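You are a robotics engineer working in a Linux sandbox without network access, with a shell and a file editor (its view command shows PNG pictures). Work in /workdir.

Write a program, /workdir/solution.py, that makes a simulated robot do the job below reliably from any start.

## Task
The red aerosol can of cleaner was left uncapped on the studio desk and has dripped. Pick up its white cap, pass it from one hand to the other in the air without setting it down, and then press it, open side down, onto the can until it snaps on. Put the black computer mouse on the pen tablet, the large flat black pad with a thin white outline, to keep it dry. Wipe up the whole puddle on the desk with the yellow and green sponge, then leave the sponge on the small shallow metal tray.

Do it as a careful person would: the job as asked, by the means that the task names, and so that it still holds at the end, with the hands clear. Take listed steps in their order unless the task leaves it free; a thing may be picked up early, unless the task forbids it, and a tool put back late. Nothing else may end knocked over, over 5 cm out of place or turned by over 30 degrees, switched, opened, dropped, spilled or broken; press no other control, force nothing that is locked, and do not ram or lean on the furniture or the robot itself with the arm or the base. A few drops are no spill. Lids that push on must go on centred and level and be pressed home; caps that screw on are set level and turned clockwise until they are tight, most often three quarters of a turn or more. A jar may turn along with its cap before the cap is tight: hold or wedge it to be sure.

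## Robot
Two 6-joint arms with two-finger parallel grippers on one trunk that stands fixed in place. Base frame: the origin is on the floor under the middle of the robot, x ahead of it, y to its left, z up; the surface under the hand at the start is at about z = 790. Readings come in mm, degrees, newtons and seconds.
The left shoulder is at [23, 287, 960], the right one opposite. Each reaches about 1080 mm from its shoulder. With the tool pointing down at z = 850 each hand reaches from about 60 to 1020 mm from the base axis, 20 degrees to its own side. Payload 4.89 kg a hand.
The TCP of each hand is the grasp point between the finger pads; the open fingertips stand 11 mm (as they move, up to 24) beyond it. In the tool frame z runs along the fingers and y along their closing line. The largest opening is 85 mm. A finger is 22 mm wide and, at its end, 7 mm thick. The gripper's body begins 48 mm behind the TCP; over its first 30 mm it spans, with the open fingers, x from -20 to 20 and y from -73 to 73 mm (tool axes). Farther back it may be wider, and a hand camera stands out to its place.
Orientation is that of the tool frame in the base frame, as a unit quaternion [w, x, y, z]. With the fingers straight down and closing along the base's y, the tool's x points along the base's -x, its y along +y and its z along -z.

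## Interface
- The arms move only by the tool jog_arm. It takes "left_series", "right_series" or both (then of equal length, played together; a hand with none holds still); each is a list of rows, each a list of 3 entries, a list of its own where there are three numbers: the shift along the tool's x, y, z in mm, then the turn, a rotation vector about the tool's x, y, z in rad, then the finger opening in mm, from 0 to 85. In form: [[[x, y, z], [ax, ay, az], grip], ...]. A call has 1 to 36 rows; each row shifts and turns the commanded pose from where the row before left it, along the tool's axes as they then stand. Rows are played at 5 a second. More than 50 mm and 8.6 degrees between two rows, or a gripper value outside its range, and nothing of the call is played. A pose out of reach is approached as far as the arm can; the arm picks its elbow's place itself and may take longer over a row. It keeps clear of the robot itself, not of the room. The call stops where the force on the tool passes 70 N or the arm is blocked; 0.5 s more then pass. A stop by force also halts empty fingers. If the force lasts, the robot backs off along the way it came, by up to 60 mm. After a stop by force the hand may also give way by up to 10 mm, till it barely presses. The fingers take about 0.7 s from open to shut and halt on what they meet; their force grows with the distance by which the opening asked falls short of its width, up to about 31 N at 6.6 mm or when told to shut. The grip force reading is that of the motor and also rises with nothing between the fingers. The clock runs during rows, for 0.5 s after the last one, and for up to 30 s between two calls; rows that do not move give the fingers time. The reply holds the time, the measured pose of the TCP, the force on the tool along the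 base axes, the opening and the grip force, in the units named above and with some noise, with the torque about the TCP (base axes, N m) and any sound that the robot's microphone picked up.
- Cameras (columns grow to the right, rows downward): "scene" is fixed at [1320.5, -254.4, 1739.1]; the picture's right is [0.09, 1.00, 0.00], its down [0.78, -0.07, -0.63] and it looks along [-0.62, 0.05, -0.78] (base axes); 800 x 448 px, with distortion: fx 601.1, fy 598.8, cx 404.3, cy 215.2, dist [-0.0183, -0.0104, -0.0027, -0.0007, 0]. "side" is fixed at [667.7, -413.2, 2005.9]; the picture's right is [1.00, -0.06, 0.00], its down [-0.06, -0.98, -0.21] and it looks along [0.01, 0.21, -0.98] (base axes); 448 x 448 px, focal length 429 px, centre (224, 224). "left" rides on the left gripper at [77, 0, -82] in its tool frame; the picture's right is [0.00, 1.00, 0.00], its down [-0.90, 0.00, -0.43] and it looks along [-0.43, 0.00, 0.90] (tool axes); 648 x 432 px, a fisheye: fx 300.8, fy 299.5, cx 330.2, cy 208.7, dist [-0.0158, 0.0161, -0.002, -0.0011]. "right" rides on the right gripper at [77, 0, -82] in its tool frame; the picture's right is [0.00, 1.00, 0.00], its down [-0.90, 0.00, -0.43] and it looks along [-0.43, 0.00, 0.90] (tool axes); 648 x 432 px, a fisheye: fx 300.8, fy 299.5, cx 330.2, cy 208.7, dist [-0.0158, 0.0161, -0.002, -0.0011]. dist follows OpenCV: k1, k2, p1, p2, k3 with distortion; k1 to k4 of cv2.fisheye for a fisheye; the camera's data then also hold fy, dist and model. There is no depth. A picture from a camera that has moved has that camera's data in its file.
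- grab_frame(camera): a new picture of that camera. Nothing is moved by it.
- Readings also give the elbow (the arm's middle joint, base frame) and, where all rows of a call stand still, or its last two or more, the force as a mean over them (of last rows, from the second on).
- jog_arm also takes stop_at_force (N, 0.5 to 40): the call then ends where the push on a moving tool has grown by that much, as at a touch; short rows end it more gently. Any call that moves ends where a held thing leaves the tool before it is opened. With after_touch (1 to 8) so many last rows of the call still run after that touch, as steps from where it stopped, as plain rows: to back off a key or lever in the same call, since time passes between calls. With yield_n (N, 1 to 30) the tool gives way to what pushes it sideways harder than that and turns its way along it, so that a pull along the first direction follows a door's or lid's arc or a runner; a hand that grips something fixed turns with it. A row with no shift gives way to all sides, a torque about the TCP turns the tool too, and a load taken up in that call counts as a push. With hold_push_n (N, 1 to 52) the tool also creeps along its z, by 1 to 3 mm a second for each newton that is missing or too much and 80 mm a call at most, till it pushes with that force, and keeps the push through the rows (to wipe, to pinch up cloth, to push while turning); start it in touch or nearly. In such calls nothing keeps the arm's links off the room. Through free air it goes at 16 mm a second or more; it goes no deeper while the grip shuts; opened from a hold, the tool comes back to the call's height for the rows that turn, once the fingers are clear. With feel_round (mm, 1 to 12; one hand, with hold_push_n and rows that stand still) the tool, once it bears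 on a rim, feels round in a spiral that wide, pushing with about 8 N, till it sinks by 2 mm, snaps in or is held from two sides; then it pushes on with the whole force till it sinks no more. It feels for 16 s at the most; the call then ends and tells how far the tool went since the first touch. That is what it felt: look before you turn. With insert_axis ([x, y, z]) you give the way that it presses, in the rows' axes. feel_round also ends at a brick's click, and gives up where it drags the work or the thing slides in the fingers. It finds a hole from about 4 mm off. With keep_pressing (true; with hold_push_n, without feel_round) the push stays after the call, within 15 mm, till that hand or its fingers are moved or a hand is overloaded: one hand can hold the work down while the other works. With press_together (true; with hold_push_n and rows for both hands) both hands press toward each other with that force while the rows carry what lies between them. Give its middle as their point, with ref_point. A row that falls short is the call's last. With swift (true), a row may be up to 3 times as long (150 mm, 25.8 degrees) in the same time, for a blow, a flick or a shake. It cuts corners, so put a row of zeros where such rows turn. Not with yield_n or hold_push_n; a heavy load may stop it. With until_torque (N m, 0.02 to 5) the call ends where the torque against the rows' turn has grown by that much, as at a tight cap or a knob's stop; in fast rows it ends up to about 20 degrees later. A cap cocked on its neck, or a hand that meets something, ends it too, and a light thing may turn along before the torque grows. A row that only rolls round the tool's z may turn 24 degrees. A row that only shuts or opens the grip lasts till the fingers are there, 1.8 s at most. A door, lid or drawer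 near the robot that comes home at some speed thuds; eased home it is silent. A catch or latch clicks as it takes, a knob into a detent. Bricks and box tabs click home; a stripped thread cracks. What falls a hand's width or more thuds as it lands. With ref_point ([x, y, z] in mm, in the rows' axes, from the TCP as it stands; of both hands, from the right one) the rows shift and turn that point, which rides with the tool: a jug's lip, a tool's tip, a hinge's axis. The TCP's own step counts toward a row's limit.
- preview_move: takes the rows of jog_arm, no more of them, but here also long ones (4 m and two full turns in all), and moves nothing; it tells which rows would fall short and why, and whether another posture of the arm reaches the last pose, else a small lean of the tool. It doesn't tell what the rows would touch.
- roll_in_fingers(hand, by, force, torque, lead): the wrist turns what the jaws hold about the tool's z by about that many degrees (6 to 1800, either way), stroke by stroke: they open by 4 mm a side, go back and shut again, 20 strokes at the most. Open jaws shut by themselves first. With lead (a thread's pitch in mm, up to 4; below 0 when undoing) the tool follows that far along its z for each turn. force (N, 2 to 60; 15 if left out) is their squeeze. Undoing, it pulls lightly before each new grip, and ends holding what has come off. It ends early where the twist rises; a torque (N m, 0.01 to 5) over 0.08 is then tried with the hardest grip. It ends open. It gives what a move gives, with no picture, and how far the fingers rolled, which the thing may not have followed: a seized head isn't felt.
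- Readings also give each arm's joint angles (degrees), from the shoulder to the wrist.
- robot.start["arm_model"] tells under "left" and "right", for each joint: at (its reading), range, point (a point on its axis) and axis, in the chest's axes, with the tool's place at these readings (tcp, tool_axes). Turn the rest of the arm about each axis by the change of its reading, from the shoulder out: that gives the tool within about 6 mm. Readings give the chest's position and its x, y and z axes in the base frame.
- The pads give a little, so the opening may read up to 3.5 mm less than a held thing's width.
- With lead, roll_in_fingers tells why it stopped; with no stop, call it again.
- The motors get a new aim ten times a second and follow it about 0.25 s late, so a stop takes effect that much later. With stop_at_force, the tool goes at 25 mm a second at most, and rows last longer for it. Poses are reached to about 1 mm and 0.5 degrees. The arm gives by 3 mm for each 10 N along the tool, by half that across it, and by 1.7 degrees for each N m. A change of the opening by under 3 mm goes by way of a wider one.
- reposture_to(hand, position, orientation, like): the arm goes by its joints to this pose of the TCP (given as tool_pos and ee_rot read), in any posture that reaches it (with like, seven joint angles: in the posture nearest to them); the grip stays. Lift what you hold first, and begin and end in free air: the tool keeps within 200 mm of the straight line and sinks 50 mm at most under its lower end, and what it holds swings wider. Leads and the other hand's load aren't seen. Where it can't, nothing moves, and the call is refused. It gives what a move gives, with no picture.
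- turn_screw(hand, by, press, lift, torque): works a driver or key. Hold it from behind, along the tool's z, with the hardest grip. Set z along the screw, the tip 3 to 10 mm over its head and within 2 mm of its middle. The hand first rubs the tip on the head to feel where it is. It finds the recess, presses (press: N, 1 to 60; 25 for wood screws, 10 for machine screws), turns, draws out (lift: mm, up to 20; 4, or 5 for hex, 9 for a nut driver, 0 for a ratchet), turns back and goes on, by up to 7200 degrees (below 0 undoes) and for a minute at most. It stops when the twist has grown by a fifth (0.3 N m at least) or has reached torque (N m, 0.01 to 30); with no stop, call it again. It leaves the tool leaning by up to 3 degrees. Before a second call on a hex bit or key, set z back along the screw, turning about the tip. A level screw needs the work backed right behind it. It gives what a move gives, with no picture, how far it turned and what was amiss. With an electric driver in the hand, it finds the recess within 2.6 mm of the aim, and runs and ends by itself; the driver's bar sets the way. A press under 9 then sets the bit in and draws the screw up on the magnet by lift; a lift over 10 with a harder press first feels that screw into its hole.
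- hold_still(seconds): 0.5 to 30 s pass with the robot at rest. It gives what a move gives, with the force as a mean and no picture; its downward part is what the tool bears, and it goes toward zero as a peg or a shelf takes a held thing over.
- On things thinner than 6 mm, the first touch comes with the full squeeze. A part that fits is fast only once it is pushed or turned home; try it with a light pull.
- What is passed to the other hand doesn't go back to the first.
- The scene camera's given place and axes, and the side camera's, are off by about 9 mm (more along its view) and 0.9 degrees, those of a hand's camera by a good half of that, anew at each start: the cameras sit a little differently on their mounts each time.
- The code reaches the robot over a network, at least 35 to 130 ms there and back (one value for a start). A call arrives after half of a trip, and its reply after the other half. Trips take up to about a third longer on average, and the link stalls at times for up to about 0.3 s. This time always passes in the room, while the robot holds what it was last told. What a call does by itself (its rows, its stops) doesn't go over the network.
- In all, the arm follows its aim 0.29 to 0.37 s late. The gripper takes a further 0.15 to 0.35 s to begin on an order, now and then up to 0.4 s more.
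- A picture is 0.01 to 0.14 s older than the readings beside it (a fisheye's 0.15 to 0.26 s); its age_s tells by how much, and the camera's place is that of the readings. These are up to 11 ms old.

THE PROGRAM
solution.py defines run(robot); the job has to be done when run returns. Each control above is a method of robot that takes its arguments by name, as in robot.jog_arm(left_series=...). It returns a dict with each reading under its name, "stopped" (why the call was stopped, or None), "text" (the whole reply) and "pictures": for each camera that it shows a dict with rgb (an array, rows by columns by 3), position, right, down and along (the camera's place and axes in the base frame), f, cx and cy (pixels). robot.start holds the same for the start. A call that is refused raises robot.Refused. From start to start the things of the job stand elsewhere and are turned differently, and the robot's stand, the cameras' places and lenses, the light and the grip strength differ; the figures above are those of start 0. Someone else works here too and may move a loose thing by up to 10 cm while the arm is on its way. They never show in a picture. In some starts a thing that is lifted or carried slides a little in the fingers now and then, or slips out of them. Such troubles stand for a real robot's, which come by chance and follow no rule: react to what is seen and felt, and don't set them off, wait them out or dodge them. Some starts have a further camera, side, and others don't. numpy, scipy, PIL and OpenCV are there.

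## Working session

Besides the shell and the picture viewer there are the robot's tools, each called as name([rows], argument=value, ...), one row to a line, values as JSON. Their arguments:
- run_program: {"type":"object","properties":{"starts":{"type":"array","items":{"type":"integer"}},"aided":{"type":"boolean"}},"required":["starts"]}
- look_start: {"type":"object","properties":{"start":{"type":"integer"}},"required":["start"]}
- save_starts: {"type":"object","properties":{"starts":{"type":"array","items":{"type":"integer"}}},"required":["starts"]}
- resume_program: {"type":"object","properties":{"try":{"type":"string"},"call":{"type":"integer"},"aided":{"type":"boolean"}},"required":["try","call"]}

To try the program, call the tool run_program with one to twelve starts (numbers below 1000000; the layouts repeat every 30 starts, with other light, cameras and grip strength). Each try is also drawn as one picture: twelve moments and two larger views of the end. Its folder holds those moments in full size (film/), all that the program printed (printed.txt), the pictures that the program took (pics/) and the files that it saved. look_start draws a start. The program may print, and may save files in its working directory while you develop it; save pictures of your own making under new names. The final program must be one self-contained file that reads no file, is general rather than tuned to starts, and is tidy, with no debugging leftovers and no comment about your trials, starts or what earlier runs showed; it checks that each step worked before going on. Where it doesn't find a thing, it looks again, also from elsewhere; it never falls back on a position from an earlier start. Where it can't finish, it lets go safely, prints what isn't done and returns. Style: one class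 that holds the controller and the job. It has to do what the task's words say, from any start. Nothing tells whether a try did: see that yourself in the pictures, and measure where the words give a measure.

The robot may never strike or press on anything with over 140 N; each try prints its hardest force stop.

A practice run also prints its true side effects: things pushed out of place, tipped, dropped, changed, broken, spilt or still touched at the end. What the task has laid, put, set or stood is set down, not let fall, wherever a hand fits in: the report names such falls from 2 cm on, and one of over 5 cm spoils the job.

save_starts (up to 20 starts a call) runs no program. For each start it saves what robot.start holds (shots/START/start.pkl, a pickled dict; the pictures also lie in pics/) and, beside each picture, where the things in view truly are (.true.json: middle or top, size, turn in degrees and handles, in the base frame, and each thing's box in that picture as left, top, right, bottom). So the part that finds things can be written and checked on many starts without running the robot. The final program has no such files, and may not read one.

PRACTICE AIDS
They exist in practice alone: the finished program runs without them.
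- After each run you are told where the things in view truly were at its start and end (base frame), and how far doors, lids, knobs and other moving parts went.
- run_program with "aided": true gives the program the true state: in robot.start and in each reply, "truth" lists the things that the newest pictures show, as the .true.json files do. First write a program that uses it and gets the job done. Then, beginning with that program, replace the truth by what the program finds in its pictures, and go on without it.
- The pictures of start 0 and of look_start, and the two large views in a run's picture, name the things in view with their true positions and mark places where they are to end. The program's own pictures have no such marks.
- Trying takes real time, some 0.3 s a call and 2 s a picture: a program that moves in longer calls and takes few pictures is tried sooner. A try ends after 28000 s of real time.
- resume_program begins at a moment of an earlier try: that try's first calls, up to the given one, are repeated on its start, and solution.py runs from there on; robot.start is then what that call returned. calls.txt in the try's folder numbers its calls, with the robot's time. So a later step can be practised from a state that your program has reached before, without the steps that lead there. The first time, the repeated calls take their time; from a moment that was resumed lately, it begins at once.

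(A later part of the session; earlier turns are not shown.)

```bash
cd /workdir; cat dev/p_head.py; cat dev/p_plan.py
```

```text
"""Caps the spray can, moves the mouse onto the pen tablet, wipes up the puddle and puts the sponge on its tray.

Lengths are in mm and angles in degrees, in the base frame. A pose of a hand is
(x, y, z, yaw, pitch, roll): at pitch 0 the fingers point down and close across the yaw
direction, and a positive pitch tips them toward it.
"""
import itertools

import cv2
import numpy as np
from scipy import fft, ndimage, optimize, spatial
from scipy.spatial.transform import Rotation

SIDE = {'left': 1, 'right': -1}
DESK = 790.0
WORKSPACE = (380.0, 1000.0, -880.0, 520.0)
SIZE = {'cap': (57, 57, 52), 'can': (57, 57, 195), 'mouse': (118, 74, 42), 'sponge': (96, 66, 32),
        'tray': (94, 70, 14), 'tablet': (430, 205, 8)}
LEAST_FIT = {'cap': 0.45, 'can': 0.25, 'mouse': 0.25, 'sponge': 0.2, 'tray': 0.4, 'tablet': 0.4}
CAP_SEAT = 164.0
CAP_GRIP = 41.0
SURVEY = {'right': ((640, -250, 1100, 50, -20, 0), (680, -400, 1080, 0, -25, 0), (640, -560, 1100, -50, -20, 0)),
          'left': ((640, 300, 1100, 50, -20, 0), (680, 160, 1080, 0, -25, 0), (640, 50, 1100, -50, -20, 0))}
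PARK = {'left': (450, 430, 1150, 0, 0, 0), 'right': (450, -480, 1150, 0, 0, 0)}
CAMERA = np.array([77.0, 0.0, -82.0])
OPEN = {'cap': 80, 'mouse': 85, 'sponge': 76}
SHUT = {'cap': 0, 'mouse': 0, 'sponge': 38}
HELD = {'cap': (50, 61), 'mouse': (66, 78), 'sponge': (36, 50)}
LOW = ('tablet', 'tray', 'sponge')
HOVER = 10.0
OVER_PUDDLE = 15.0
COMFORT = 30.0
LEAST_ROOM = 3.0


class DeskJob:
    """The controller, the vision and the steps of the job."""

    def __init__(self, robot):
        self.robot = robot
        self.state = robot.start
        self.mount = {hand: np.zeros(6) for hand in SIDE}
        self.grip = {hand: 85.0 for hand in SIDE}
        self.load = {hand: None for hand in SIDE}
        self.place = {}
        self.wet = np.zeros((0, 2))
        self.smear = np.zeros((0, 2))
        self.puddle = None
        self.keys = None
        self.front = WORKSPACE[0]
        self.spare = []
        self.fallen = False
        self.tilt = 0
        self.laid_toward = np.zeros(2)
        self.capped = False
        self.giver = None
        self.passed = False
        self.laid = set()
        self.wipe_yaws = []
        self.heard = ''
        self.random = np.random.default_rng(0)

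    # Geometry

    @staticmethod
    def axes(pose):
        """The tool's axes, as columns, for one pose or many."""
        pose = np.asarray(pose, float)
        angles = np.stack([pose[..., 3], pose[..., 5], 180 - pose[..., 4]], -1).reshape(-1, 3)
        return Rotation.from_euler('ZXY', angles, degrees=True).as_matrix().reshape(*pose.shape[:-1], 3, 3)

    @staticmethod
    def wrap(angle, period=360):
        return (angle + period / 2) % period - period / 2

    @staticmethod
    def bearing(hand, point):
        """The direction of a point from a hand's shoulder."""
        return np.degrees(np.arctan2(point[..., 1] - 420 * SIDE[hand], point[..., 0] - 60))

    def pose(self, hand):
        w, x, y, z = self.state[hand + '_ee_rot']
        yaw, roll, turn = Rotation.from_quat([x, y, z, w]).as_euler('ZXY', degrees=True)
        position = np.array(self.state[hand + '_tool_pos'], float)
        ahead = self.bearing(hand, position)
        return np.r_[position, ahead + self.wrap(yaw - ahead), self.wrap(180 - turn), roll]

    def backed(self, pose, distance):
        """Poses drawn back along the fingers."""
        pose = np.array(pose, float)
        pose[..., :3] -= distance * self.axes(pose)[..., 2]
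        return pose

    @staticmethod
    def raised(pose, height):
        return np.add(pose, (0, 0, height, 0, 0, 0))

    @staticmethod
    def placed(points, place):
        """Points of a thing at a place: (x, y, z of its foot, yaw, lean about x, lean about y)."""
        return Rotation.from_euler('zxy', place[3:], degrees=True).apply(points) + place[:3]

    @staticmethod
    def fingertip(opening):
        """How far the fingertips stand beyond the grasp point."""
        return np.interp(opening, (0, 30, 58, 74, 85), (24, 23.5, 19.5, 15, 11))

    def finger_parts(self, opening):
        """Pad, knuckle and linkage of both fingers, as points on their edges in the tool frame."""
        y, z = opening / 2, self.fingertip(opening)
        parts = []
        for width, corners in ((11, ((y, z), (y + 8, z), (y + 8, z - 38), (y, z - 38))),
                               (15, ((y, z - 38), (y + 11, z - 36), (y + 31, z - 47), (y + 31, z - 58), (y, z - 58))),
                               (20, ((y - 4, z - 58), (y + 31, z - 58), (58 + opening / 6, -92), (10, -80)))):
            profile = [np.linspace(a, b, 2, endpoint=False) for a, b in zip(corners, np.roll(corners, -1, 0))]
            part = np.array([(x, *p) for x in (-width, width) for p in np.concatenate(profile)])
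            parts += [part, part * (1, -1, 1)]
        return parts

    def solid(self, name):
        """Points on a thing's surface, from the middle of its foot; a lying cap's closed end is toward x."""
        turn = np.exp(1j * np.linspace(0, 2 * np.pi, 36, endpoint=False))
        if name == 'mouse':
            ring = 59 * turn.real + 37j * turn.imag
            profile = [(np.cos(a), 8 + 34 * np.sin(a)) for a in np.linspace(-0.2, 1.5, 10)]
        elif name == 'sponge':
            ring = np.clip(80 * turn.real, -43, 43) + 1j * np.clip(80 * turn.imag, -28, 28) + 5 * turn
            profile = ((1, 2), (1, 30))
        elif name == 'cap':
            ring, profile = turn, ((28.5, 0), (27.3, 48.5), (26.3, 51), (24, 52))
        else:
            top = ((28.5, 212), (25.5, 216)) if self.capped else ((25, 170), (17, 183), (7, 194))
            ring, profile = turn, ((28, 0), (28, 160), *top)
        points = np.array([(scale * p.real, scale * p.imag, height) for scale, height in profile for p in ring])
        if name == 'cap' and self.tilt:
            points = Rotation.from_euler('y', self.tilt, degrees=True).apply(points - (0, 0, 26))
            points[:, 2] -= points[:, 2].min()
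        return points

    def cap_axis(self, place):
        """The direction from the cap's open end to its closed one."""
        return Rotation.from_euler('yz', (self.tilt, place[3]), degrees=True).apply((0, 0, 1))

    def within(self, name, points):
        """Points (x, y) in a thing's own axes."""
        x, y, _, yaw = self.place[name][:4]
        local = (points[..., 0] - x + 1j * (points[..., 1] - y)) * np.exp(-1j * np.radians(yaw))
        return np.stack([local.real, local.imag], -1)

    def outside(self, name, points):
        """How far points (x, y) lie outside the rectangle round a thing."""
        return np.max(abs(self.within(name, points)) - np.divide(SIZE[name][:2], 2), -1)

    def support(self, point):
        """The height at which a thing with its middle at this point rests."""
        for name in ('tray', 'tablet'):
            if name in self.place and self.outside(name, np.asarray(point)) < 0:
                return DESK + SIZE[name][2]
        return DESK

    # Planning

    def arm(self, hand, poses):
        """Balls (x, y, z, radius) that cover the hand's body, wrist and forearm, and how much reach is to spare."""
        side, axes = SIDE[hand], self.axes(poses)
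        shoulder, up = np.array([60, 420 * side, 960]), np.array([0, 0, 1])
        wrist = poses[..., :3] - 242 * axes[..., 2]
        radius = np.maximum(np.linalg.norm((wrist - shoulder)[..., :2], axis=-1), 135)
        azimuth = np.radians(self.bearing(hand, wrist)) + side * np.arcsin(134 / radius)
        ahead = np.stack([np.cos(azimuth), np.sin(azimuth), 0 * azimuth], -1)
        across = np.cross(up, ahead)
        link = np.cross(axes[..., 2], across)
        bend = np.linalg.norm(link, axis=-1)
        link /= np.maximum(bend, 1e-6)[..., None]
        joint = wrist - 100 * link
        end = joint + 127 * side * across
        out, high = np.sum((end - shoulder) * ahead, -1), end[..., 2] - shoulder[2]
        span = np.hypot(out, high)
        rise = np.arctan2(high, out) + np.arccos(np.clip((425 ** 2 + span ** 2 - 392 ** 2) / (850 * span), -1, 1))
        elbow = shoulder + 425 * (np.cos(rise)[..., None] * ahead + np.sin(rise)[..., None] * up)
        forearm = np.degrees(np.arctan2(np.sum((end - elbow) * ahead, -1), (end - elbow)[..., 2])) % 360
        fold = forearm + np.degrees(np.arctan2(link[..., 2], np.sum(link * ahead, -1)))
        spare = np.min([2 * (805 - span), 2 * (out - 200), 5 * (270 - fold), 200 * (bend - 0.55),
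                        3 * (155 - abs(poses[..., 3] - np.degrees(azimuth)))], 0)
        body = np.array([(0, 0, -100, 42), (0, 0, -140, 42), (0, 0, -190, 45), (0, 0, -242, 50), (-38, 0, -88, 22),
                         (-38, 0, -105, 22), (48, 0, -102, 24), (77, 0, -97, 22)], float)
        centres = [poses[..., :3] + axes @ ball[:3] for ball in body] + [joint + 50 * link, joint - 15 * link]
        centres += [(joint + end) / 2] + [end + part * (elbow - end) for part in np.linspace(-0.03, 1, 9)]
        radii = np.r_[body[:, 3], np.full(len(centres) - len(body), 52)]
        centres = np.stack(centres, -2)
        return np.concatenate([centres, np.broadcast_to(radii[:, None], (*centres.shape[:-1], 1))], -1), spare

    def obstacles(self, skip):
        """What stands on the desk, as rounded boxes (x, y, yaw, half length, half width, corner radius, top)."""
        boxes = []
        for name, (x, y, z, yaw, _, _) in self.place.items():
            if name not in skip:
                length, width, height = SIZE[name]
                corner = width / 2 if name in ('cap', 'can', 'mouse') else 0
                top = z + (CAP_SEAT + SIZE['cap'][2] if name == 'can' and self.capped else height)
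                boxes.append((x, y, yaw, length / 2, width / 2, corner, top))
        if self.keys is not None:
            x, y = self.keys
            boxes += [(x + 298, y + 560, 0, 300, 600, 0, DESK + 68), (x + 335, y, 0, 300, 1500, 0, DESK + 80),
                      (x + 530, y, 0, 300, 1500, 0, DESK + 600)]
        return boxes

    def room(self, hand, poses, opening=None, skip=(), alone=False, lowest=-15):
        """How far the arm, the fingers and what they hold stay from everything else; below 0 out of reach too."""
        poses = np.asarray(poses, float)
        balls, spare = self.arm(hand, poses)
        points = np.concatenate(self.finger_parts(self.state[hand + '_opening'] if opening is None else opening))
        if self.load[hand]:
            points = np.concatenate([points, self.load[hand]['points'][::3]])
        points = poses[..., None, :3] + points @ np.swapaxes(self.axes(poses), -1, -2)
        cloud = np.concatenate([balls, np.concatenate([points, 0 * points[..., :1]], -1)], -2)
        low = cloud[..., 2] - cloud[..., 3]
        gaps = np.full(low.shape, 2 * COMFORT)
        for x, y, yaw, length, width, corner, top in self.obstacles(skip):
            near = low < top + 2 * COMFORT
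            p = cloud[near]
            local = (p[:, 0] - x + 1j * (p[:, 1] - y)) * np.exp(-1j * np.radians(yaw))
            u, v = abs(local.real) - length + corner, abs(local.imag) - width + corner
            aside = np.hypot(np.maximum(u, 0), np.maximum(v, 0)) + np.minimum(np.maximum(u, v), 0) - corner
            above = p[:, 2] - top
            gap = np.hypot(np.maximum(aside, 0), np.maximum(above, 0)) + np.minimum(np.maximum(aside, above), 0)
            gaps[near] = np.minimum(gaps[near], gap - p[:, 3])
        limits = [gaps.min(-1), spare, low[..., :balls.shape[-2]].min(-1) - DESK, 10 * (low.min(-1) - DESK - lowest)]
        if not alone:
            other = self.pose(self.other(hand))
            theirs = np.r_[self.arm(self.other(hand), other)[0], [(*self.backed(other, 40)[:3], 65)]]
            mine = cloud[..., np.r_[:balls.shape[-2], balls.shape[-2]:cloud.shape[-2]:9], None, :]
            apart = np.linalg.norm(mine[..., :3] - theirs[:, :3], axis=-1) - mine[..., 3] - theirs[:, 3]
            limits.append(apart.min((-1, -2)))
        return np.min(limits, 0)

    @staticmethod
    def other(hand):
        return 'left' if hand == 'right' else 'right'

    def route(self, hand, goal):
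        """A smooth path to a pose that keeps its distance, and keeps a load low and over the desk."""
        start = self.pose(hand)
        line = np.linspace(start, goal, 33)
        room = self.room(hand, line, lowest=15)
        if room.min() >= min(COMFORT, room[0], room[-1]) - 1:
            return line

        def price(paths):
            extra = 0
            if self.holder('sponge') == hand:
                extra = np.maximum(paths[..., 2] - self.load[hand]['height'] - DESK - 30, 0) / 30
                extra += np.maximum(self.front - paths[..., 0], 0) / 10
            return self.room(hand, paths, lowest=15), extra

        path = self.bend(line, price)
        if self.room(hand, path, lowest=10).min() < min(0, room[0], room[-1]) - 2:
            raise RuntimeError(f'the {hand} hand has no clear way')
        return path

    def bend(self, line, price):
        """Bends a line of poses so that it gets cheap; price gives each pose's room and its extra cost."""
        u = np.linspace(0, 1, len(line))[:, None]
        bends = np.hstack([4 * u * (1 - u) ** 3, 6 * u ** 2 * (1 - u) ** 2, 4 * u ** 3 * (1 - u)])
        best = np.zeros((1, 3, 6))
        for spread in (170, 120, 80, 50, 30, 15):
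            noise = self.random.normal(size=(90, 3, 6)) + self.random.normal(size=(90, 1, 6))
            trials = np.concatenate([best, best[self.random.integers(len(best), size=90)]
                                     + spread * noise * (0.7, 0.7, 0.7, 0.2, 0, 0)])
            paths = line + bends @ trials
            gaps, extra = price(paths)
            rates = 1 + 12 * np.clip(1 - gaps / COMFORT, 0, 3) ** 2 + 100 * (gaps < LEAST_ROOM) + extra
            steps = np.linalg.norm(np.diff(paths[..., :4], axis=-2), axis=-1)
            best = trials[np.argsort(np.sum((rates[:, 1:] + rates[:, :-1]) * (steps + 5) + steps ** 2 / 10, 1))[:5]]
        return line + bends @ best[0]

    def rises(self, hand, poses):
        """How much higher a load has to go at these poses to clear the low things, and to clear the puddle."""
        points = np.vstack([self.load[hand]['points'][36:72:2], *self.finger_parts(self.state[hand + '_opening'])[:2]])
        points = poses[..., None, :3] + points @ np.swapaxes(self.axes(poses), -1, -2)
        things, puddle = np.zeros((2, *poses.shape[:-1]))
        for name in set(LOW) & set(self.place):
            near = np.clip((32 - self.outside(name, points).min(-1)) / 20, 0, 1)
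            things = np.maximum(things, near * (self.place[name][2] - DESK + SIZE[name][2] + 3))
        if len(self.wet):
            puddle = OVER_PUDDLE * np.clip((95 - spatial.cKDTree(self.wet).query(poses[..., :2])[0]) / 20, 0, 1)
        return things, puddle

    def hover(self, hand, poses):
        """The poses at the height where the load just clears the desk, the puddle and the low things."""
        poses = np.array(poses, float)
        poses[..., 2] = DESK + self.load[hand]['height'] + HOVER + np.maximum(*self.rises(hand, poses))
        return poses

    def low_route(self, hand, goal):
        """A path on which a load that slips has a short way down, to the dry desk as far as can be."""
        wet = spatial.cKDTree(self.wet if len(self.wet) else np.zeros((1, 2)))

        def price(paths):
            paths[:] = self.hover(hand, paths)
            extra = (paths[..., 2] - self.load[hand]['height'] - DESK - HOVER) / 5
            extra += np.maximum(self.front - paths[..., 0], 0) / 4
            extra += np.clip(50 - wet.query(paths[..., :2])[0], 0, 50) / 40
            return self.room(hand, paths, skip=LOW), extra

        path = self.bend(np.linspace(self.pose(hand), goal, 33), price)
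        path = self.hover(hand, np.linspace(path[:-1], path[1:], 4)[1:].swapaxes(0, 1).reshape(-1, 6))
        room = self.room(hand, path, skip=LOW)
        if room.min() < min(0, room[0], room[-1]) - 2:
            raise RuntimeError(f'the {hand} hand has no clear way')
        return path

    def pick_best(self, poses, rooms, faults, what):
        """Of poses with enough room, the one with the greatest merit."""
        merit = self.merit(rooms, faults)
        if not np.isfinite(merit.max()):
            raise RuntimeError(f'there is no room {what}')
        return poses.reshape(-1, 6)[merit.argmax()]

    def view_pose(self, hand, point, distance, aside, direction):
        """A pose from which the hand's camera sees a point in about this direction, past what the hand holds."""
        now = self.pose(hand)
        aim = np.array([-0.02, 0, 1] if self.load[hand] else [-0.3, 0, 0.95])
        turns = self.bearing(hand, np.asarray(point)) + np.arange(-90, 91, 15)
        yaw, pitch, more = np.array(list(itertools.product(turns, (-20, -10, 0, 15, 30), (0, 50, 100)))).T
        poses = np.stack([0 * yaw, 0 * yaw, 0 * yaw, yaw, pitch, 0 * yaw], -1)
        sight = self.axes(poses) @ aim
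        poses[:, :3] = np.r_[point[:2], DESK] - sight * (distance + more[:, None]) - self.axes(poses) @ CAMERA
        faults = 0.4 * np.degrees(np.arccos(np.clip(sight @ direction, -1, 1))) + more / 10
        faults += abs(self.wrap(yaw - now[3] - aside)) / 20
        if 'can' in self.place:
            rays = np.r_[point[:2], DESK] - sight[:, None] * np.arange(20, 240, 20)[:, None]
            faults += np.maximum(90 - np.linalg.norm(rays[..., :2] - self.place['can'][:2], axis=-1).min(1), 0) / 4
        return self.pick_best(poses, self.room(hand, poses), faults, 'to look from')

    def grasps(self, name, place, styles):
        """The poses that grip a thing at a place in these styles (turn from the thing's yaw, pitch)."""
        turn, pitch = np.moveaxis(np.asarray(styles, float), -1, 0)
        poses = np.stack(np.broadcast_arrays(*place[:3], place[3] + turn, pitch, 0), -1)
        if name == 'cap':
            return self.backed(self.raised(poses, 28), 5) if self.tilt else self.raised(poses, CAP_GRIP)
        turned = np.swapaxes(self.axes(poses), -1, -2)
        shut, wide = (np.concatenate(self.finger_parts(opening)[:2]) @ turned for opening in (SIZE[name][1], 85))
        tips = np.full(turn.shape, place[2] + (0.5 if name == 'mouse' else 15))
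        for other in {'tablet', 'tray'} & set(self.place):
            over = self.outside(other, place[:3] + wide).min(-1) < 4
            tips = np.maximum(tips, over * (DESK + SIZE[other][2] + 0.5))
        poses[..., 2] = tips - shut[..., 2].min(-1)
        return poses

    def grasp_room(self, hand, name, poses, skip=()):
        """The least room at grasps, on the way down to them and above them."""
        stages = np.stack([poses, self.backed(poses, 45), self.backed(poses, 100)])
        return self.room(hand, stages, OPEN[name], (name, *skip), alone=True).min(0)

    def goals(self, target):
        """Places for a thing on the tablet, on the tray or at the puddle, each with a fault."""
        if target == 'puddle':
            return [(np.r_[self.puddle.mean(0), DESK, yaw], abs(yaw) / 15) for yaw in range(-90, 91, 30)]
        x, y, _, yaw = self.place[target][:4]
        top = DESK + SIZE[target][2]
        if target == 'tray':
            return [(np.array([x, y, top, yaw + turn]), 0) for turn in (-180, 0, 180)]
        goals = []
        for along, across, turn in itertools.product(range(-120, 121, 60), range(-44, 45, 22), range(-150, 151, 30)):
            if abs(across) + np.hypot(59 * np.sin(np.radians(turn - yaw)), 37 * np.cos(np.radians(turn - yaw))) < 85:
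                place = np.r_[self.placed([along, across, 0], self.place[target])[:2], top, turn]
                goals.append((place, abs(along) / 10 + abs(across) / 4))
        return goals

    def relays(self, hand, name):
        """Dry free places on the desk where the other hand can take a thing over, each with a fault."""
        places = [np.array([x + dx, y + dy, DESK, yaw]) for x, y in self.spare for dx in (-20, 10, 40)
                  for dy in (-30, 0, 30) for yaw in range(-150, 151, 30)]
        places = [p for p in places if self.clearance(name, p) > 20]
        if not places:
            return []
        poses = np.array([self.grasps(name, p, [(turn, 0) for turn in (-180, 0, 180)]) for p in places])
        rooms = self.grasp_room(self.other(hand), name, poses).max(1)
        return [(p, 20 + COMFORT - min(room, COMFORT)) for p, room in zip(places, rooms) if room > 10]

    def clearance(self, name, place):
        """How far a thing put at a place stays from the puddle and from all other things."""
        points = self.placed(self.solid(name)[:72] * (1, 1, 0), np.r_[place[:4], 0, 0])[:, :2]
        gaps = [self.outside(other, points).min() for other in self.place if other != name]
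        return min(gaps + [spatial.distance.cdist(points, self.wet).min(initial=100) - 5])

    def put_options(self, hand, name, target, pitches):
        """For each goal and each pitch of the hand, the pose that sets a thing down, its room and its fault."""
        goals = self.goals(target)
        count = len(goals)
        goals += self.relays(hand, name) if target != 'puddle' else []
        poses = np.array([self.grasps(name, place, [(0, pitch) for pitch in pitches]) for place, _ in goals])
        rooms = np.concatenate([self.grasp_room(hand, name, part, skip)
                                for part, skip in ((poses[:count], (target,)), (poses[count:], ())) if len(part)])
        return poses, rooms, np.array([fault for _, fault in goals])[:, None]

    @staticmethod
    def merit(rooms, faults=0):
        """How good poses are, from their room and their faults; minus infinity without enough room."""
        return np.where(rooms >= LEAST_ROOM, COMFORT * np.sqrt(np.clip(rooms / COMFORT, 0, 1)) - faults, -np.inf)

    def choose_grasp(self, name, targets, margin):
        """The hand and the style of grasp with which a thing is best picked up and brought to its targets."""
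        pitches = np.array([0, -10, 10, -20, 20])
        styles = np.array([[(turn, pitch) for pitch in pitches] for turn in (-360, -180, 0, 180, 360)])
        poses = self.grasps(name, self.place[name], styles)
        options = []
        for hand in SIDE:
            merit = self.merit(self.grasp_room(hand, name, poses) - margin,
                               abs(pitches) / 2.5 + abs(poses[..., 3] - self.bearing(hand, poses)) / 40)
            for target in targets:
                merit += self.merit(*self.put_options(hand, name, target, pitches)[1:]).max(0)
            options.append((merit.max(), hand, styles.reshape(-1, 2)[merit.argmax()]))
        merit, hand, style = max(options, key=lambda option: option[0])
        return (hand, style) if np.isfinite(merit) else (None, None)

    def choose_tip(self, hands):
        """The hand, style of grasp and last pose that tip a fallen cap toward upright or lay it ready for that."""
        place = self.place['cap']
        spots = [np.array([x + dx, y + dy, DESK, 0]) for x, y in self.spare for dx in (0, 30, 60)
                 for dy in range(-90, 91, 30)]
        spots = sorted(spots, key=lambda spot: -self.clearance('cap', spot))[:6]
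        faults = np.array([[max(30 - self.clearance('cap', spot), 0) / 2] for spot in spots])
        pitches = [(p, p - 90 * np.sign(p)) for p in (-60, -45, -30, 30, 45, 60)] + [(p, p) for p in (-20, 0, 20)]
        options = []
        for hand, (before, after) in itertools.product(hands, pitches):
            styles = [(turn, before) for turn in (range(-360, 361, 180) if self.tilt == 90 else range(-180, 181, 20))]
            starts = self.grasps('cap', place, styles)
            ends = np.array([self.grasps('cap', p, [(yaw, after) for yaw in range(-160, 161, 20)]) for p in spots])
            tops = np.einsum('abij,nj->nabi', self.axes(ends), self.cap_axis(place) @ self.axes(starts))
            merit = self.merit(self.grasp_room(hand, 'cap', ends), faults) + tops @ (-15, 0, 60)
            merit += self.merit(self.grasp_room(hand, 'cap', starts))[:, None, None]
            start, spot, yaw = np.unravel_index(merit.argmax(), merit.shape)
            options.append((merit.max(), hand, styles[start], ends[spot, yaw]))
        merit, *plan = max(options, key=lambda option: option[0])
        return plan if np.isfinite(merit) else (None, None, None)

    def choose_drag(self, name):
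        """The hand and the two poses between which fingertips on its top draw a thing into the open."""
        place, options = self.place[name], []
        turns = range(-180, 181, 30) if name == 'cap' else (-360, -180, 0, 180, 360)
        for direction, distance in itertools.product(np.exp(1j * np.radians(range(0, 360, 30))), (25, 45, 70)):
            shift = distance * np.array([direction.real, direction.imag, 0, 0, 0, 0])
            gap = min(self.clearance(name, place + part * shift) for part in (0.5, 1))
            if gap < min(self.clearance(name, place), 12) or place[0] + shift[0] < min(self.front + 20, place[0]):
                continue
            grasps = self.grasps(name, place + shift, [(turn, 0) for turn in turns])
            after = max(self.grasp_room(hand, name, grasps).max() for hand in SIDE)
            options.append((self.merit(after - 10, distance / 10), shift))
        merit, shift = max(options, key=lambda option: option[0], default=(-np.inf, np.zeros(6)))
        starts = np.array([(*place[:2], place[2] + SIZE[name][2] + 23, yaw, 0, 0) for yaw in range(-150, 151, 15)])
        stages = [self.raised(starts + part * shift, height) for part in (0, 1) for height in (-5, 60)]
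        for hand in sorted(SIDE, key=lambda hand: -SIDE[hand] * place[1]):
            rooms = self.room(hand, stages, 20, (name,), alone=True).min(0)
            if np.isfinite(merit) and rooms.max() > LEAST_ROOM:
                start = self.pick_best(starts, rooms, abs(starts[:, 3]) / 30, f'to draw the {name} out')
                return hand, start, start + shift
        return None, None, None

    def strokes(self, hand, last_yaw):
        """Overlapping lanes over the wet points, the outer ones first, that bend round what stands near."""
        pose, load, step = self.pose(hand), self.load[hand], 6.0
        best, chosen = -np.inf, None
        for yaw, lean in itertools.product(np.arange(-150, 151, 15), (0, -12, 12)):
            turn = np.exp(1j * np.radians(yaw))
            wet = (self.wet @ (1, 1j)) / turn
            across = np.arange(wet.real.min() - 42, wet.real.max() + 42, step)
            along = np.arange(wet.imag.min() - 46, wet.imag.max() + 58, 2 * step)
            cells = (across + 1j * along[:, None]) * turn
            poses = np.stack(np.broadcast_arrays(cells.real, cells.imag, DESK + load['height'] - 4, yaw,
                                                 load['pitch'] + lean, 0), -1)
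            rooms = self.room(hand, poses, alone=True, lowest=-30)
            labels, count = ndimage.label((rooms > 8) & (cells.real > self.front - 12))
            free = labels == 1 + np.argmax(np.bincount(labels.ravel(), minlength=2)[1:])
            rows = np.flatnonzero(free.any(1))
            if len(rows) < 3:
                continue
            half = max(np.ptp(wet.real) / 2 - 18, 0)
            lanes, passes = [], 0
            for lane in (wet.real.min() + wet.real.max()) / 2 + np.linspace(-half, half, int(half / 14) + 2):
                columns = np.argmin(abs(across - lane) + 1e3 * ~free[rows], 1)
                offset = abs(wet.real - np.interp(wet.imag, along[rows], across[columns]))
                passes += np.clip((46 - offset) / 16, 0, 1) * (wet.imag > along[rows[0]]) * (wet.imag < along[rows[-1]])
                lanes.append((poses[rows, columns], np.minimum(rooms[rows, columns], COMFORT).mean()))
            lanes = sorted([lanes[0], lanes[-1]], key=lambda lane: lane[1]) + lanes[1:-1]
            merit = 300 * np.mean(np.minimum(passes, 1)) + 10 * np.mean(np.minimum(passes, 2))
            merit += np.mean([room for _, room in lanes]) / 4
            merit -= abs(yaw - pose[3]) / 60 + abs(self.wrap(yaw, 180)) / 30 + abs(lean) / 8
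            if last_yaw is not None:
                merit += min(abs(self.wrap(yaw - last_yaw, 180)), 45) / 8
            lanes = [lane[::1 - 2 * (number % 2)] for number, (lane, _) in enumerate(lanes)]
            path = np.concatenate(lanes)
            if merit > best and self.room(hand, np.linspace(path[:-1], path[1:], 6), alone=True, lowest=-30).min() > 4:
                best, chosen = merit, lanes
        if chosen is None:
            raise RuntimeError('there is no room to wipe')
        return chosen
```

run_program(starts=[161,162,164,165,166,167,168,169,170,171])

```text
start 161: the program ran to its end; ended at 337 s after 124 calls; force stops 0; side effects: none; picture: runs/041_start161/film.png
truly, at the start (base frame, mm): lid middle [580.0, -80.0, 816.0], turned -90.0 degrees; oven cleaner can middle [689.0, -88.0, 887.0], turned -106.0 degrees; computer mouse middle [556.0, 278.0, 811.0], turned -101.0 degrees; pen tablet middle [740.0, -390.0, 794.0], turned -87.0 degrees; bench sponge middle [732.0, 98.0, 806.0]; parts tray middle [496.0, -329.0, 797.0], turned -90.0 degrees; stage piano a sharp seven key middle [477.0, -279.0, 736.0], turned to -0.0 degrees (shut 0.0, open 3.0); stage piano g sharp seven key middle [477.0, -253.0, 736.0], turned to -0.0 degrees (shut 0.0, open 3.0); stage piano c eight key middle [450.0, -312.0, 728.0], turned to -0.0 degrees (shut 0.0, open 3.0); stage piano f sharp seven key middle [477.0, -227.0, 736.0], turned to -0.0 degrees (shut 0.0, open 3.0); stage piano b seven key middle [440.0, -291.0, 728.0], turned to -0.0 degrees (shut 0.0, open 3.0); stage piano a seven key middle [439.0, -266.0, 728.0], turned to -0.0 degrees (shut 0.0, open 3.0); stage piano g seven key middle [439.0, -240.0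, 728.0], turned to -0.0 degrees (shut 0.0, open 3.0); stage piano d sharp seven key middle [477.0, -184.0, 736.0], turned to -0.0 degrees (shut 0.0, open 3.0); stage piano f seven key middle [440.0, -215.0, 728.0], turned to -0.0 degrees (shut 0.0, open 3.0); clip launcher track five pan knob middle [902.0, -350.0, 839.0], turned to 135.0 degrees (shut 0.0, open 270.0)
truly, at the end (base frame, mm): lid middle [688.0, -90.0, 980.0], turned -113.0 degrees; oven cleaner can middle [688.0, -90.0, 887.0], turned -106.0 degrees; computer mouse middle [750.0, -390.0, 819.0], turned -90.0 degrees; pen tablet middle [740.0, -390.0, 794.0], turned -87.0 degrees; bench sponge middle [495.0, -327.0, 820.0]; parts tray middle [496.0, -329.0, 797.0], turned -90.0 degrees; stage piano f sharp three key middle [477.0, 434.0, 736.0], turned to -0.0 degrees (shut 0.0, open 3.0); stage piano g sharp three key middle [477.0, 408.0, 736.0], turned to -0.0 degrees (shut 0.0, open 3.0); wrist rest middle [615.0, 580.0, 798.0], turned -89.0 degrees; stage piano d sharp three key middle [477.0, 476.0, 736.0], turned to -0.0 degrees (shut 0.0, open 3.0); stage piano a sharp three key middle [477.0, 381.0, 736.0], turned to -0.0 degrees (shut 0.0, open 3.0); stage piano c sharp three key middle [477.0, 504.0, 736.0], turned to -0.0 degrees (shut 0.0, open 3.0); stage piano g three key middle [440.0, 420.0, 728.0], turned to -0.0 degrees (shut 0.0, open 3.0); stage piano f three key middle [440.0, 446.0, 728.0], turned to -0.0 degrees (shut 0.0, open 3.0); stage piano e three key middle [441.0, 465.0, 728.0], turned to -0.0 degrees (shut 0.0, open 3.0); stage piano a three key middle [440.0, 395.0, 728.0], turned to -0.0 degrees (shut 0.0, open 3.0)
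truly, parts that move: stage piano a sharp seven key turns from 0 (shut) to 3 (open) degrees: -0 at the start, -0 to -0 on the way, -0 at the end; stage piano g sharp seven key turns from 0 (shut) to 3 (open) degrees: -0 at the start, -0 to -0 on the way, -0 at the end; stage piano c eight key turns from 0 (shut) to 3 (open) degrees: -0 at the start, -0 to -0 on the way, -0 at the end; stage piano f sharp seven key turns from 0 (shut) to 3 (open) degrees: -0 at the start, -0 to -0 on the way, -0 at the end; stage piano b seven key turns from 0 (shut) to 3 (open) degrees: -0 at the start, -0 to -0 on the way, -0 at the end; stage piano a seven key turns from 0 (shut) to 3 (open) degrees: -0 at the start, -0 to -0 on the way, -0 at the end; stage piano g seven key turns from 0 (shut) to 3 (open) degrees: -0 at the start, -0 to -0 on the way, -0 at the end; stage piano d sharp seven key turns from 0 (shut) to 3 (open) degrees: -0 at the start, -0 to -0 on the way, -0 at the end
  20.6 s: the can is at [689. -88.]
  20.6 s: the tablet is at [ 750. -390.]
  20.6 s: the tray is at [ 496. -329.]
  20.6 s: the cap is at [580. -80.]
  20.6 s: the mouse is at [556. 279.]
  20.6 s: the sponge is at [733.  98.]
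  76.0 s: the cap is passed from the left hand to the right
  98.7 s: the cap has snapped on
 102.8 s: done: press the cap onto the can
 171.6 s: the mouse is set down at [ 750. -390.]
 180.8 s: done: put the mouse on the tablet
 286.4 s: done: wipe up the puddle
 315.2 s: the sponge is set down at [ 495. -329.]
 332.4 s: done: put the sponge on the tray
The job is done.

start 162: the program ran to its end; ended at 315 s after 116 calls; force stops 0; side effects: none; picture: runs/041_start162/film.png
truly, at the start (base frame, mm): lid middle [580.0, -80.0, 816.0], turned -90.0 degrees; oven cleaner can middle [732.0, -131.0, 887.0], turned 146.0 degrees; computer mouse middle [554.0, 248.0, 811.0], turned 31.0 degrees; pen tablet middle [654.0, -595.0, 794.0], turned -79.0 degrees; bench sponge middle [707.0, 86.0, 806.0]; parts tray middle [547.0, -278.0, 797.0], turned -95.0 degrees; stage piano f sharp five key middle [477.0, 104.0, 736.0], turned to -0.0 degrees (shut 0.0, open 3.0); stage piano d sharp five key middle [477.0, 146.0, 736.0], turned to -0.0 degrees (shut 0.0, open 3.0); stage piano g sharp five key middle [477.0, 77.0, 736.0], turned to -0.0 degrees (shut 0.0, open 3.0); stage piano c sharp five key middle [477.0, 174.0, 736.0], turned to -0.0 degrees (shut 0.0, open 3.0)
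truly, at the end (base frame, mm): lid middle [731.0, -130.0, 980.0], turned -87.0 degrees; oven cleaner can middle [731.0, -130.0, 887.0], turned 146.0 degrees; computer mouse middle [664.0, -593.0, 819.0], turned 1.0 degrees; pen tablet middle [654.0, -595.0, 794.0], turned -79.0 degrees; bench sponge middle [548.0, -279.0, 820.0]; parts tray middle [547.0, -278.0, 797.0], turned -95.0 degrees; stage piano f sharp three key middle [477.0, 434.0, 736.0], turned to -0.0 degrees (shut 0.0, open 3.0); stage piano g sharp three key middle [477.0, 408.0, 736.0], turned to -0.0 degrees (shut 0.0, open 3.0); wrist rest middle [615.0, 580.0, 798.0], turned -89.0 degrees; stage piano d sharp three key middle [477.0, 476.0, 736.0], turned to -0.0 degrees (shut 0.0, open 3.0); stage piano a sharp three key middle [477.0, 381.0, 736.0], turned to -0.0 degrees (shut 0.0, open 3.0); stage piano c sharp three key middle [477.0, 504.0, 736.0], turned to -0.0 degrees (shut 0.0, open 3.0); stage piano g three key middle [440.0, 420.0, 728.0], turned to -0.0 degrees (shut 0.0, open 3.0); stage piano f three key middle [440.0, 446.0, 728.0], turned to -0.0 degrees (shut 0.0, open 3.0); stage piano e three key middle [441.0, 465.0, 728.0], turned to -0.0 degrees (shut 0.0, open 3.0); stage piano a three key middle [440.0, 395.0, 728.0], turned to -0.0 degrees (shut 0.0, open 3.0)
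truly, parts that move: stage piano f sharp five key turns from 0 (shut) to 3 (open) degrees: -0 at the start, -0 to -0 on the way, -0 at the end; stage piano d sharp five key turns from 0 (shut) to 3 (open) degrees: -0 at the start, -0 to -0 on the way, -0 at the end; stage piano g sharp five key turns from 0 (shut) to 3 (open) degrees: -0 at the start, -0 to -0 on the way, -0 at the end; stage piano c sharp five key turns from 0 (shut) to 3 (open) degrees: -0 at the start, -0 to -0 on the way, -0 at the end; clip launcher track one pan knob turns from 0 (shut) to 270 (open) degrees: 135 at the start, 135 to 135 on the way, 135 at the end; clip launcher track two pan knob turns from 0 (shut) to 270 (open) degrees: 135 at the start, 135 to 135 on the way, 135 at the end; clip launcher track three pan knob turns from 0 (shut) to 270 (open) degrees: 135 at the start, 135 to 135 on the way, 135 at the end; clip launcher track four pan knob turns from 0 (shut) to 270 (open) degrees: 135 at the start, 135 to 135 on the way, 135 at the end
  20.6 s: the can is at [ 732. -131.]
  20.6 s: the tablet is at [ 663. -593.]
  20.6 s: the tray is at [ 547. -278.]
  20.6 s: the cap is at [580. -81.]
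  20.6 s: the mouse is at [555. 248.]
  20.6 s: the sponge is at [708.  85.]
  74.1 s: the cap is passed from the left hand to the right
  95.6 s: the cap has snapped on
  99.8 s: done: press the cap onto the can
 174.7 s: the mouse is set down at [ 664. -592.]
 181.6 s: done: put the mouse on the tablet
 267.3 s: done: wipe up the puddle
 293.8 s: the sponge is set down at [ 549. -278.]
 310.3 s: done: put the sponge on the tray
The job is done.

start 164: the program ran to its end; ended at 368 s after 136 calls; force stops 0; side effects: none; picture: runs/041_start164/film.png
truly, at the start (base frame, mm): lid middle [530.0, -80.0, 816.0], turned -90.0 degrees; oven cleaner can middle [676.0, 95.0, 887.0], turned -42.0 degrees; computer mouse middle [483.0, 200.0, 811.0], turned 4.0 degrees; pen tablet middle [690.0, -390.0, 794.0], turned -87.0 degrees; bench sponge middle [656.0, 217.0, 806.0]; parts tray middle [480.0, -434.0, 797.0], turned -7.0 degrees
truly, at the end (base frame, mm): lid middle [675.0, 93.0, 980.0], turned -70.0 degrees; oven cleaner can middle [675.0, 93.0, 887.0], turned -41.0 degrees; computer mouse middle [701.0, -389.0, 819.0], turned -61.0 degrees; pen tablet middle [690.0, -390.0, 794.0], turned -87.0 degrees; bench sponge middle [480.0, -434.0, 820.0]; parts tray middle [480.0, -434.0, 797.0], turned -7.0 degrees; wrist rest middle [565.0, 580.0, 798.0], turned -89.0 degrees; stage piano f sharp three key middle [427.0, 434.0, 736.0], turned to -0.0 degrees (shut 0.0, open 3.0); stage piano g sharp three key middle [427.0, 408.0, 736.0], turned to -0.0 degrees (shut 0.0, open 3.0); stage piano d sharp three key middle [427.0, 476.0, 736.0], turned to -0.0 degrees (shut 0.0, open 3.0); stage piano a sharp three key middle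 [427.0, 381.0, 736.0], turned to -0.0 degrees (shut 0.0, open 3.0); stage piano c sharp three key middle [427.0, 504.0, 736.0], turned to -0.0 degrees (shut 0.0, open 3.0); stage piano c sharp four key middle [427.0, 339.0, 736.0], turned to -0.0 degrees (shut 0.0, open 3.0); stage piano g three key middle [390.0, 420.0, 728.0], turned to -0.0 degrees (shut 0.0, open 3.0); stage piano f three key middle [390.0, 446.0, 728.0], turned to -0.0 degrees (shut 0.0, open 3.0); stage piano e three key middle [391.0, 465.0, 728.0], turned to -0.0 degrees (shut 0.0, open 3.0)
truly, parts that move: clip launcher track two pan knob turns from 0 (shut) to 270 (open) degrees: 135 at the start, 135 to 135 on the way, 135 at the end; clip launcher track one pan knob turns from 0 (shut) to 270 (open) degrees: 135 at the start, 135 to 135 on the way, 135 at the end; clip launcher track three pan knob turns from 0 (shut) to 270 (open) degrees: 135 at the start, 135 to 135 on the way, 135 at the end; clip launcher track four pan knob turns from 0 (shut) to 270 (open) degrees: 135 at the start, 135 to 135 on the way, 135 at the end; workstation c seven key turns from 0 (shut) to 3 (open) degrees: -0 at the start, -0 to -0 on the way, -0 at the end; clip launcher track five pan knob turns from 0 (shut) to 270 (open) degrees: 135 at the start, 135 to 135 on the way, 135 at the end; workstation b six key turns from 0 (shut) to 3 (open) degrees: -0 at the start, -0 to -0 on the way, -0 at the end; clip launcher track six pan knob turns from 0 (shut) to 270 (open) degrees: 135 at the start, 135 to 135 on the way, 135 at the end
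  22.1 s: the can is at [677.  95.]
  22.1 s: the tablet is at [ 700. -390.]
  22.1 s: the tray is at [ 481. -435.]
  22.1 s: the cap is at [530. -80.]
  22.1 s: the mouse is at [483. 200.]
  22.1 s: the sponge is at [657. 217.]
  81.0 s: the cap is passed from the left hand to the right
 102.1 s: the cap has snapped on
 106.5 s: done: press the cap onto the can
 176.6 s: the mouse is set down at [ 700. -390.]
 187.1 s: done: put the mouse on the tablet
 287.1 s: done: wipe up the puddle
 304.4 s: the sponge is set down at [ 510. -109.]
 352.1 s: the sponge is set down at [ 479. -435.]
 362.5 s: done: put the sponge on the tray
The job is done.

start 165: the program ran to its end; ended at 306 s after 117 calls; force stops 0; side effects: none; picture: runs/041_start165/film.png
truly, at the start (base frame, mm): lid middle [630.0, -80.0, 816.0], turned -90.0 degrees; oven cleaner can middle [799.0, -111.0, 887.0], turned 9.0 degrees; computer mouse middle [719.0, 192.0, 811.0], turned -89.0 degrees; pen tablet middle [790.0, -390.0, 794.0], turned -87.0 degrees; bench sponge middle [787.0, 14.0, 806.0]; parts tray middle [575.0, -337.0, 797.0], turned -158.0 degrees; stage piano f sharp five key middle [527.0, 104.0, 736.0], turned to -0.0 degrees (shut 0.0, open 3.0); stage piano g sharp five key middle [527.0, 77.0, 736.0], turned to -0.0 degrees (shut 0.0, open 3.0); stage piano a sharp five key middle [527.0, 51.0, 736.0], turned to -0.0 degrees (shut 0.0, open 3.0); stage piano d sharp five key middle [527.0, 146.0, 736.0], turned to -0.0 degrees (shut 0.0, open 3.0); stage piano c sharp five key middle [527.0, 174.0, 736.0], turned to -0.0 degrees (shut 0.0, open 3.0); stage piano c sharp six key middle [527.0, 9.0, 736.0], turned to -0.0 degrees (shut 0.0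, open 3.0); stage piano g five key middle [489.0, 90.0, 728.0], turned to -0.0 degrees (shut 0.0, open 3.0); stage piano f five key middle [490.0, 115.0, 728.0], turned to -0.0 degrees (shut 0.0, open 3.0); stage piano a five key middle [489.0, 65.0, 728.0], turned to -0.0 degrees (shut 0.0, open 3.0); stage piano e five key middle [491.0, 134.0, 728.0], turned to -0.0 degrees (shut 0.0, open 3.0)
truly, at the end (base frame, mm): lid middle [799.0, -112.0, 980.0], turned -87.0 degrees; oven cleaner can middle [799.0, -112.0, 887.0], turned 9.0 degrees; computer mouse middle [802.0, -388.0, 819.0], turned -89.0 degrees; pen tablet middle [790.0, -390.0, 794.0], turned -87.0 degrees; bench sponge middle [576.0, -335.0, 820.0]; parts tray middle [575.0, -337.0, 797.0], turned -158.0 degrees; stage piano f sharp three key middle [527.0, 434.0, 736.0], turned to -0.0 degrees (shut 0.0, open 3.0); stage piano g sharp three key middle [527.0, 408.0, 736.0], turned to -0.0 degrees (shut 0.0, open 3.0); stage piano g three key middle [490.0, 420.0, 728.0], turned to -0.0 degrees (shut 0.0, open 3.0); stage piano f three key middle [490.0, 446.0, 728.0], turned to -0.0 degrees (shut 0.0, open 3.0); stage piano d sharp three key middle [527.0, 476.0, 736.0], turned to -0.0 degrees (shut 0.0, open 3.0); stage piano a sharp three key middle [527.0, 381.0, 736.0], turned to -0.0 degrees (shut 0.0, open 3.0); stage piano a three key middle [490.0, 395.0, 728.0], turned to -0.0 degrees (shut 0.0, open 3.0); stage piano e three key middle [491.0, 465.0, 728.0], turned to -0.0 degrees (shut 0.0, open 3.0); stage piano b three key middle [490.0, 370.0, 728.0], turned to -0.0 degrees (shut 0.0, open 3.0); stage piano d three key middle [492.0, 490.0, 728.0], turned to -0.0 degrees (shut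 0.0, open 3.0)
truly, parts that move: stage piano f sharp five key turns from 0 (shut) to 3 (open) degrees: -0 at the start, -0 to -0 on the way, -0 at the end; stage piano g sharp five key turns from 0 (shut) to 3 (open) degrees: -0 at the start, -0 to -0 on the way, -0 at the end; stage piano a sharp five key turns from 0 (shut) to 3 (open) degrees: -0 at the start, -0 to -0 on the way, -0 at the end; stage piano d sharp five key turns from 0 (shut) to 3 (open) degrees: -0 at the start, -0 to -0 on the way, -0 at the end; stage piano c sharp five key turns from 0 (shut) to 3 (open) degrees: -0 at the start, -0 to -0 on the way, -0 at the end; stage piano c sharp six key turns from 0 (shut) to 3 (open) degrees: -0 at the start, -0 to -0 on the way, -0 at the end; stage piano g five key turns from 0 (shut) to 3 (open) degrees: -0 at the start, -0 to -0 on the way, -0 at the end; stage piano f five key turns from 0 (shut) to 3 (open) degrees: -0 at the start, -0 to -0 on the way, -0 at the end
  20.7 s: the can is at [ 799. -110.]
  20.7 s: the tablet is at [ 800. -388.]
  20.7 s: the tray is at [ 575. -336.]
  20.7 s: the cap is at [630. -79.]
  20.7 s: the mouse is at [718. 192.]
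  20.7 s: the sponge is at [787.  15.]
  74.5 s: the cap is passed from the left hand to the right
  93.7 s: the cap has snapped on
  97.7 s: done: press the cap onto the can
 171.6 s: the mouse is set down at [ 803. -388.]
 181.2 s: done: put the mouse on the tablet
 267.2 s: done: wipe up the puddle
 289.8 s: the sponge is set down at [ 576. -335.]
 299.5 s: done: put the sponge on the tray
The job is done.

start 166: the program ran to its end; ended at 347 s after 123 calls; force stops 0; side effects: none; picture: runs/041_start166/film.png
truly, at the start (base frame, mm): lid middle [630.0, -130.0, 816.0], turned -90.0 degrees; oven cleaner can middle [771.0, -99.0, 887.0], turned -94.0 degrees; computer mouse middle [633.0, 205.0, 811.0], turned -84.0 degrees; pen tablet middle [790.0, -440.0, 794.0], turned -87.0 degrees; bench sponge middle [779.0, 2.0, 806.0]; parts tray middle [565.0, -421.0, 797.0], turned -9.0 degrees
truly, at the end (base frame, mm): lid middle [770.0, -97.0, 980.0], turned -86.0 degrees; oven cleaner can middle [770.0, -97.0, 887.0], turned -95.0 degrees; computer mouse middle [803.0, -438.0, 819.0], turned -91.0 degrees; pen tablet middle [790.0, -440.0, 794.0], turned -87.0 degrees; bench sponge middle [566.0, -419.0, 820.0]; parts tray middle [565.0, -421.0, 797.0], turned -9.0 degrees; stage piano d sharp three key middle [527.0, 427.0, 736.0], turned to -0.0 degrees (shut 0.0, open 3.0); stage piano c sharp three key middle [527.0, 454.0, 736.0], turned to -0.0 degrees (shut 0.0, open 3.0); stage piano d three key middle [492.0, 441.0, 728.0], turned to -0.0 degrees (shut 0.0, open 3.0); stage piano e three key middle [491.0, 415.0, 728.0], turned to -0.0 degrees (shut 0.0, open 3.0); stage piano f sharp three key middle [527.0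, 384.0, 736.0], turned to -0.0 degrees (shut 0.0, open 3.0); stage piano f three key middle [490.0, 396.0, 728.0], turned to -0.0 degrees (shut 0.0, open 3.0); wrist rest middle [665.0, 530.0, 798.0], turned -89.0 degrees; stage piano c three key middle [491.0, 466.0, 728.0], turned to -0.0 degrees (shut 0.0, open 3.0); stage piano a sharp two key middle [527.0, 497.0, 736.0], turned to -0.0 degrees (shut 0.0, open 3.0); stage piano b two key middle [490.0, 485.0, 728.0], turned to -0.0 degrees (shut 0.0, open 3.0)
truly, parts that move: stage piano d sharp seven key turns from 0 (shut) to 3 (open) degrees: -0 at the start, -0 to -0 on the way, -0 at the end; stage piano f sharp seven key turns from 0 (shut) to 3 (open) degrees: -0 at the start, -0 to -0 on the way, -0 at the end; stage piano c sharp seven key turns from 0 (shut) to 3 (open) degrees: -0 at the start, -0 to -0 on the way, -0 at the end; stage piano g sharp seven key turns from 0 (shut) to 3 (open) degrees: -0 at the start, -0 to -0 on the way, -0 at the end; stage piano a sharp seven key turns from 0 (shut) to 3 (open) degrees: -0 at the start, -0 to -0 on the way, -0 at the end; stage piano a sharp six key turns from 0 (shut) to 3 (open) degrees: -0 at the start, -0 to -0 on the way, -0 at the end; workstation b six key turns from 0 (shut) to 3 (open) degrees: -0 at the start, -0 to -0 on the way, -0 at the end; workstation c seven key turns from 0 (shut) to 3 (open) degrees: -0 at the start, -0 to -0 on the way, -0 at the end
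  20.9 s: the can is at [772. -99.]
  20.9 s: the tablet is at [ 800. -439.]
  20.9 s: the tray is at [ 565. -420.]
  20.9 s: the cap is at [ 630. -129.]
  20.9 s: the mouse is at [633. 206.]
  20.9 s: the sponge is at [780.   3.]
  77.0 s: the cap is passed from the left hand to the right
  96.5 s: the cap has snapped on
 100.8 s: done: press the cap onto the can
 165.7 s: the mouse is set down at [ 800. -438.]
 175.3 s: done: put the mouse on the tablet
 222.1 s: the sponge is drawn into the open
 304.9 s: done: wipe up the puddle
 331.8 s: the sponge is set down at [ 565. -419.]
 342.0 s: done: put the sponge on the tray
The job is done.

start 167: the program ran to its end; ended at 404 s after 160 calls; force stops 0; side effects: none; picture: runs/041_start167/film.png
truly, at the start (base frame, mm): lid middle [580.0, -80.0, 816.0], turned -90.0 degrees; oven cleaner can middle [704.0, -82.0, 887.0], turned 142.0 degrees; computer mouse middle [641.0, 270.0, 811.0], turned 44.0 degrees; pen tablet middle [740.0, -390.0, 794.0], turned -87.0 degrees; bench sponge middle [735.0, 38.0, 806.0]; parts tray middle [521.0, -392.0, 797.0], turned 10.0 degrees; clip launcher track two pan knob middle [897.0, -254.0, 839.0], turned to 135.0 degrees (shut 0.0, open 270.0); clip launcher track three pan knob middle [899.0, -286.0, 839.0], turned to 135.0 degrees (shut 0.0, open 270.0); clip launcher track one pan knob middle [896.0, -222.0, 839.0], turned to 135.0 degrees (shut 0.0, open 270.0); clip launcher track four pan knob middle [901.0, -318.0, 839.0], turned to 135.0 degrees (shut 0.0, open 270.0); clip launcher track five pan knob middle [902.0, -350.0, 839.0], turned to 135.0 degrees (shut 0.0, open 270.0); stage piano a sharp seven key middle [477.0, -279.0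, 736.0], turned to -0.0 degrees (shut 0.0, open 3.0); stage piano g sharp seven key middle [477.0, -253.0, 736.0], turned to -0.0 degrees (shut 0.0, open 3.0); clip launcher track six pan knob middle [904.0, -382.0, 839.0], turned to 135.0 degrees (shut 0.0, open 270.0); stage piano f sharp seven key middle [477.0, -227.0, 736.0], turned to -0.0 degrees (shut 0.0, open 3.0); workstation c seven key middle [887.0, -105.0, 854.0], turned to -0.0 degrees (shut 0.0, open 3.0)
truly, at the end (base frame, mm): lid middle [700.0, -81.0, 980.0], turned -102.0 degrees; oven cleaner can middle [700.0, -81.0, 887.0], turned 142.0 degrees; computer mouse middle [750.0, -389.0, 819.0], turned 60.0 degrees; pen tablet middle [740.0, -390.0, 794.0], turned -87.0 degrees; bench sponge middle [520.0, -390.0, 820.0]; parts tray middle [521.0, -392.0, 797.0], turned 10.0 degrees; stage piano f sharp three key middle [477.0, 434.0, 736.0], turned to -0.0 degrees (shut 0.0, open 3.0); stage piano g sharp three key middle [477.0, 408.0, 736.0], turned to -0.0 degrees (shut 0.0, open 3.0); wrist rest middle [615.0, 580.0, 798.0], turned -89.0 degrees; stage piano d sharp three key middle [477.0, 476.0, 736.0], turned to -0.0 degrees (shut 0.0, open 3.0); stage piano a sharp three key middle [477.0, 381.0, 736.0], turned to -0.0 degrees (shut 0.0, open 3.0); stage piano g three key middle [440.0, 420.0, 728.0], turned to -0.0 degrees (shut 0.0, open 3.0); stage piano c sharp three key middle [477.0, 504.0, 736.0], turned to -0.0 degrees (shut 0.0, open 3.0); stage piano f three key middle [440.0, 446.0, 728.0], turned to -0.0 degrees (shut 0.0, open 3.0); stage piano e three key middle [441.0, 465.0, 728.0], turned to -0.0 degrees (shut 0.0, open 3.0); stage piano a three key middle [440.0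, 395.0, 728.0], turned to -0.0 degrees (shut 0.0, open 3.0)
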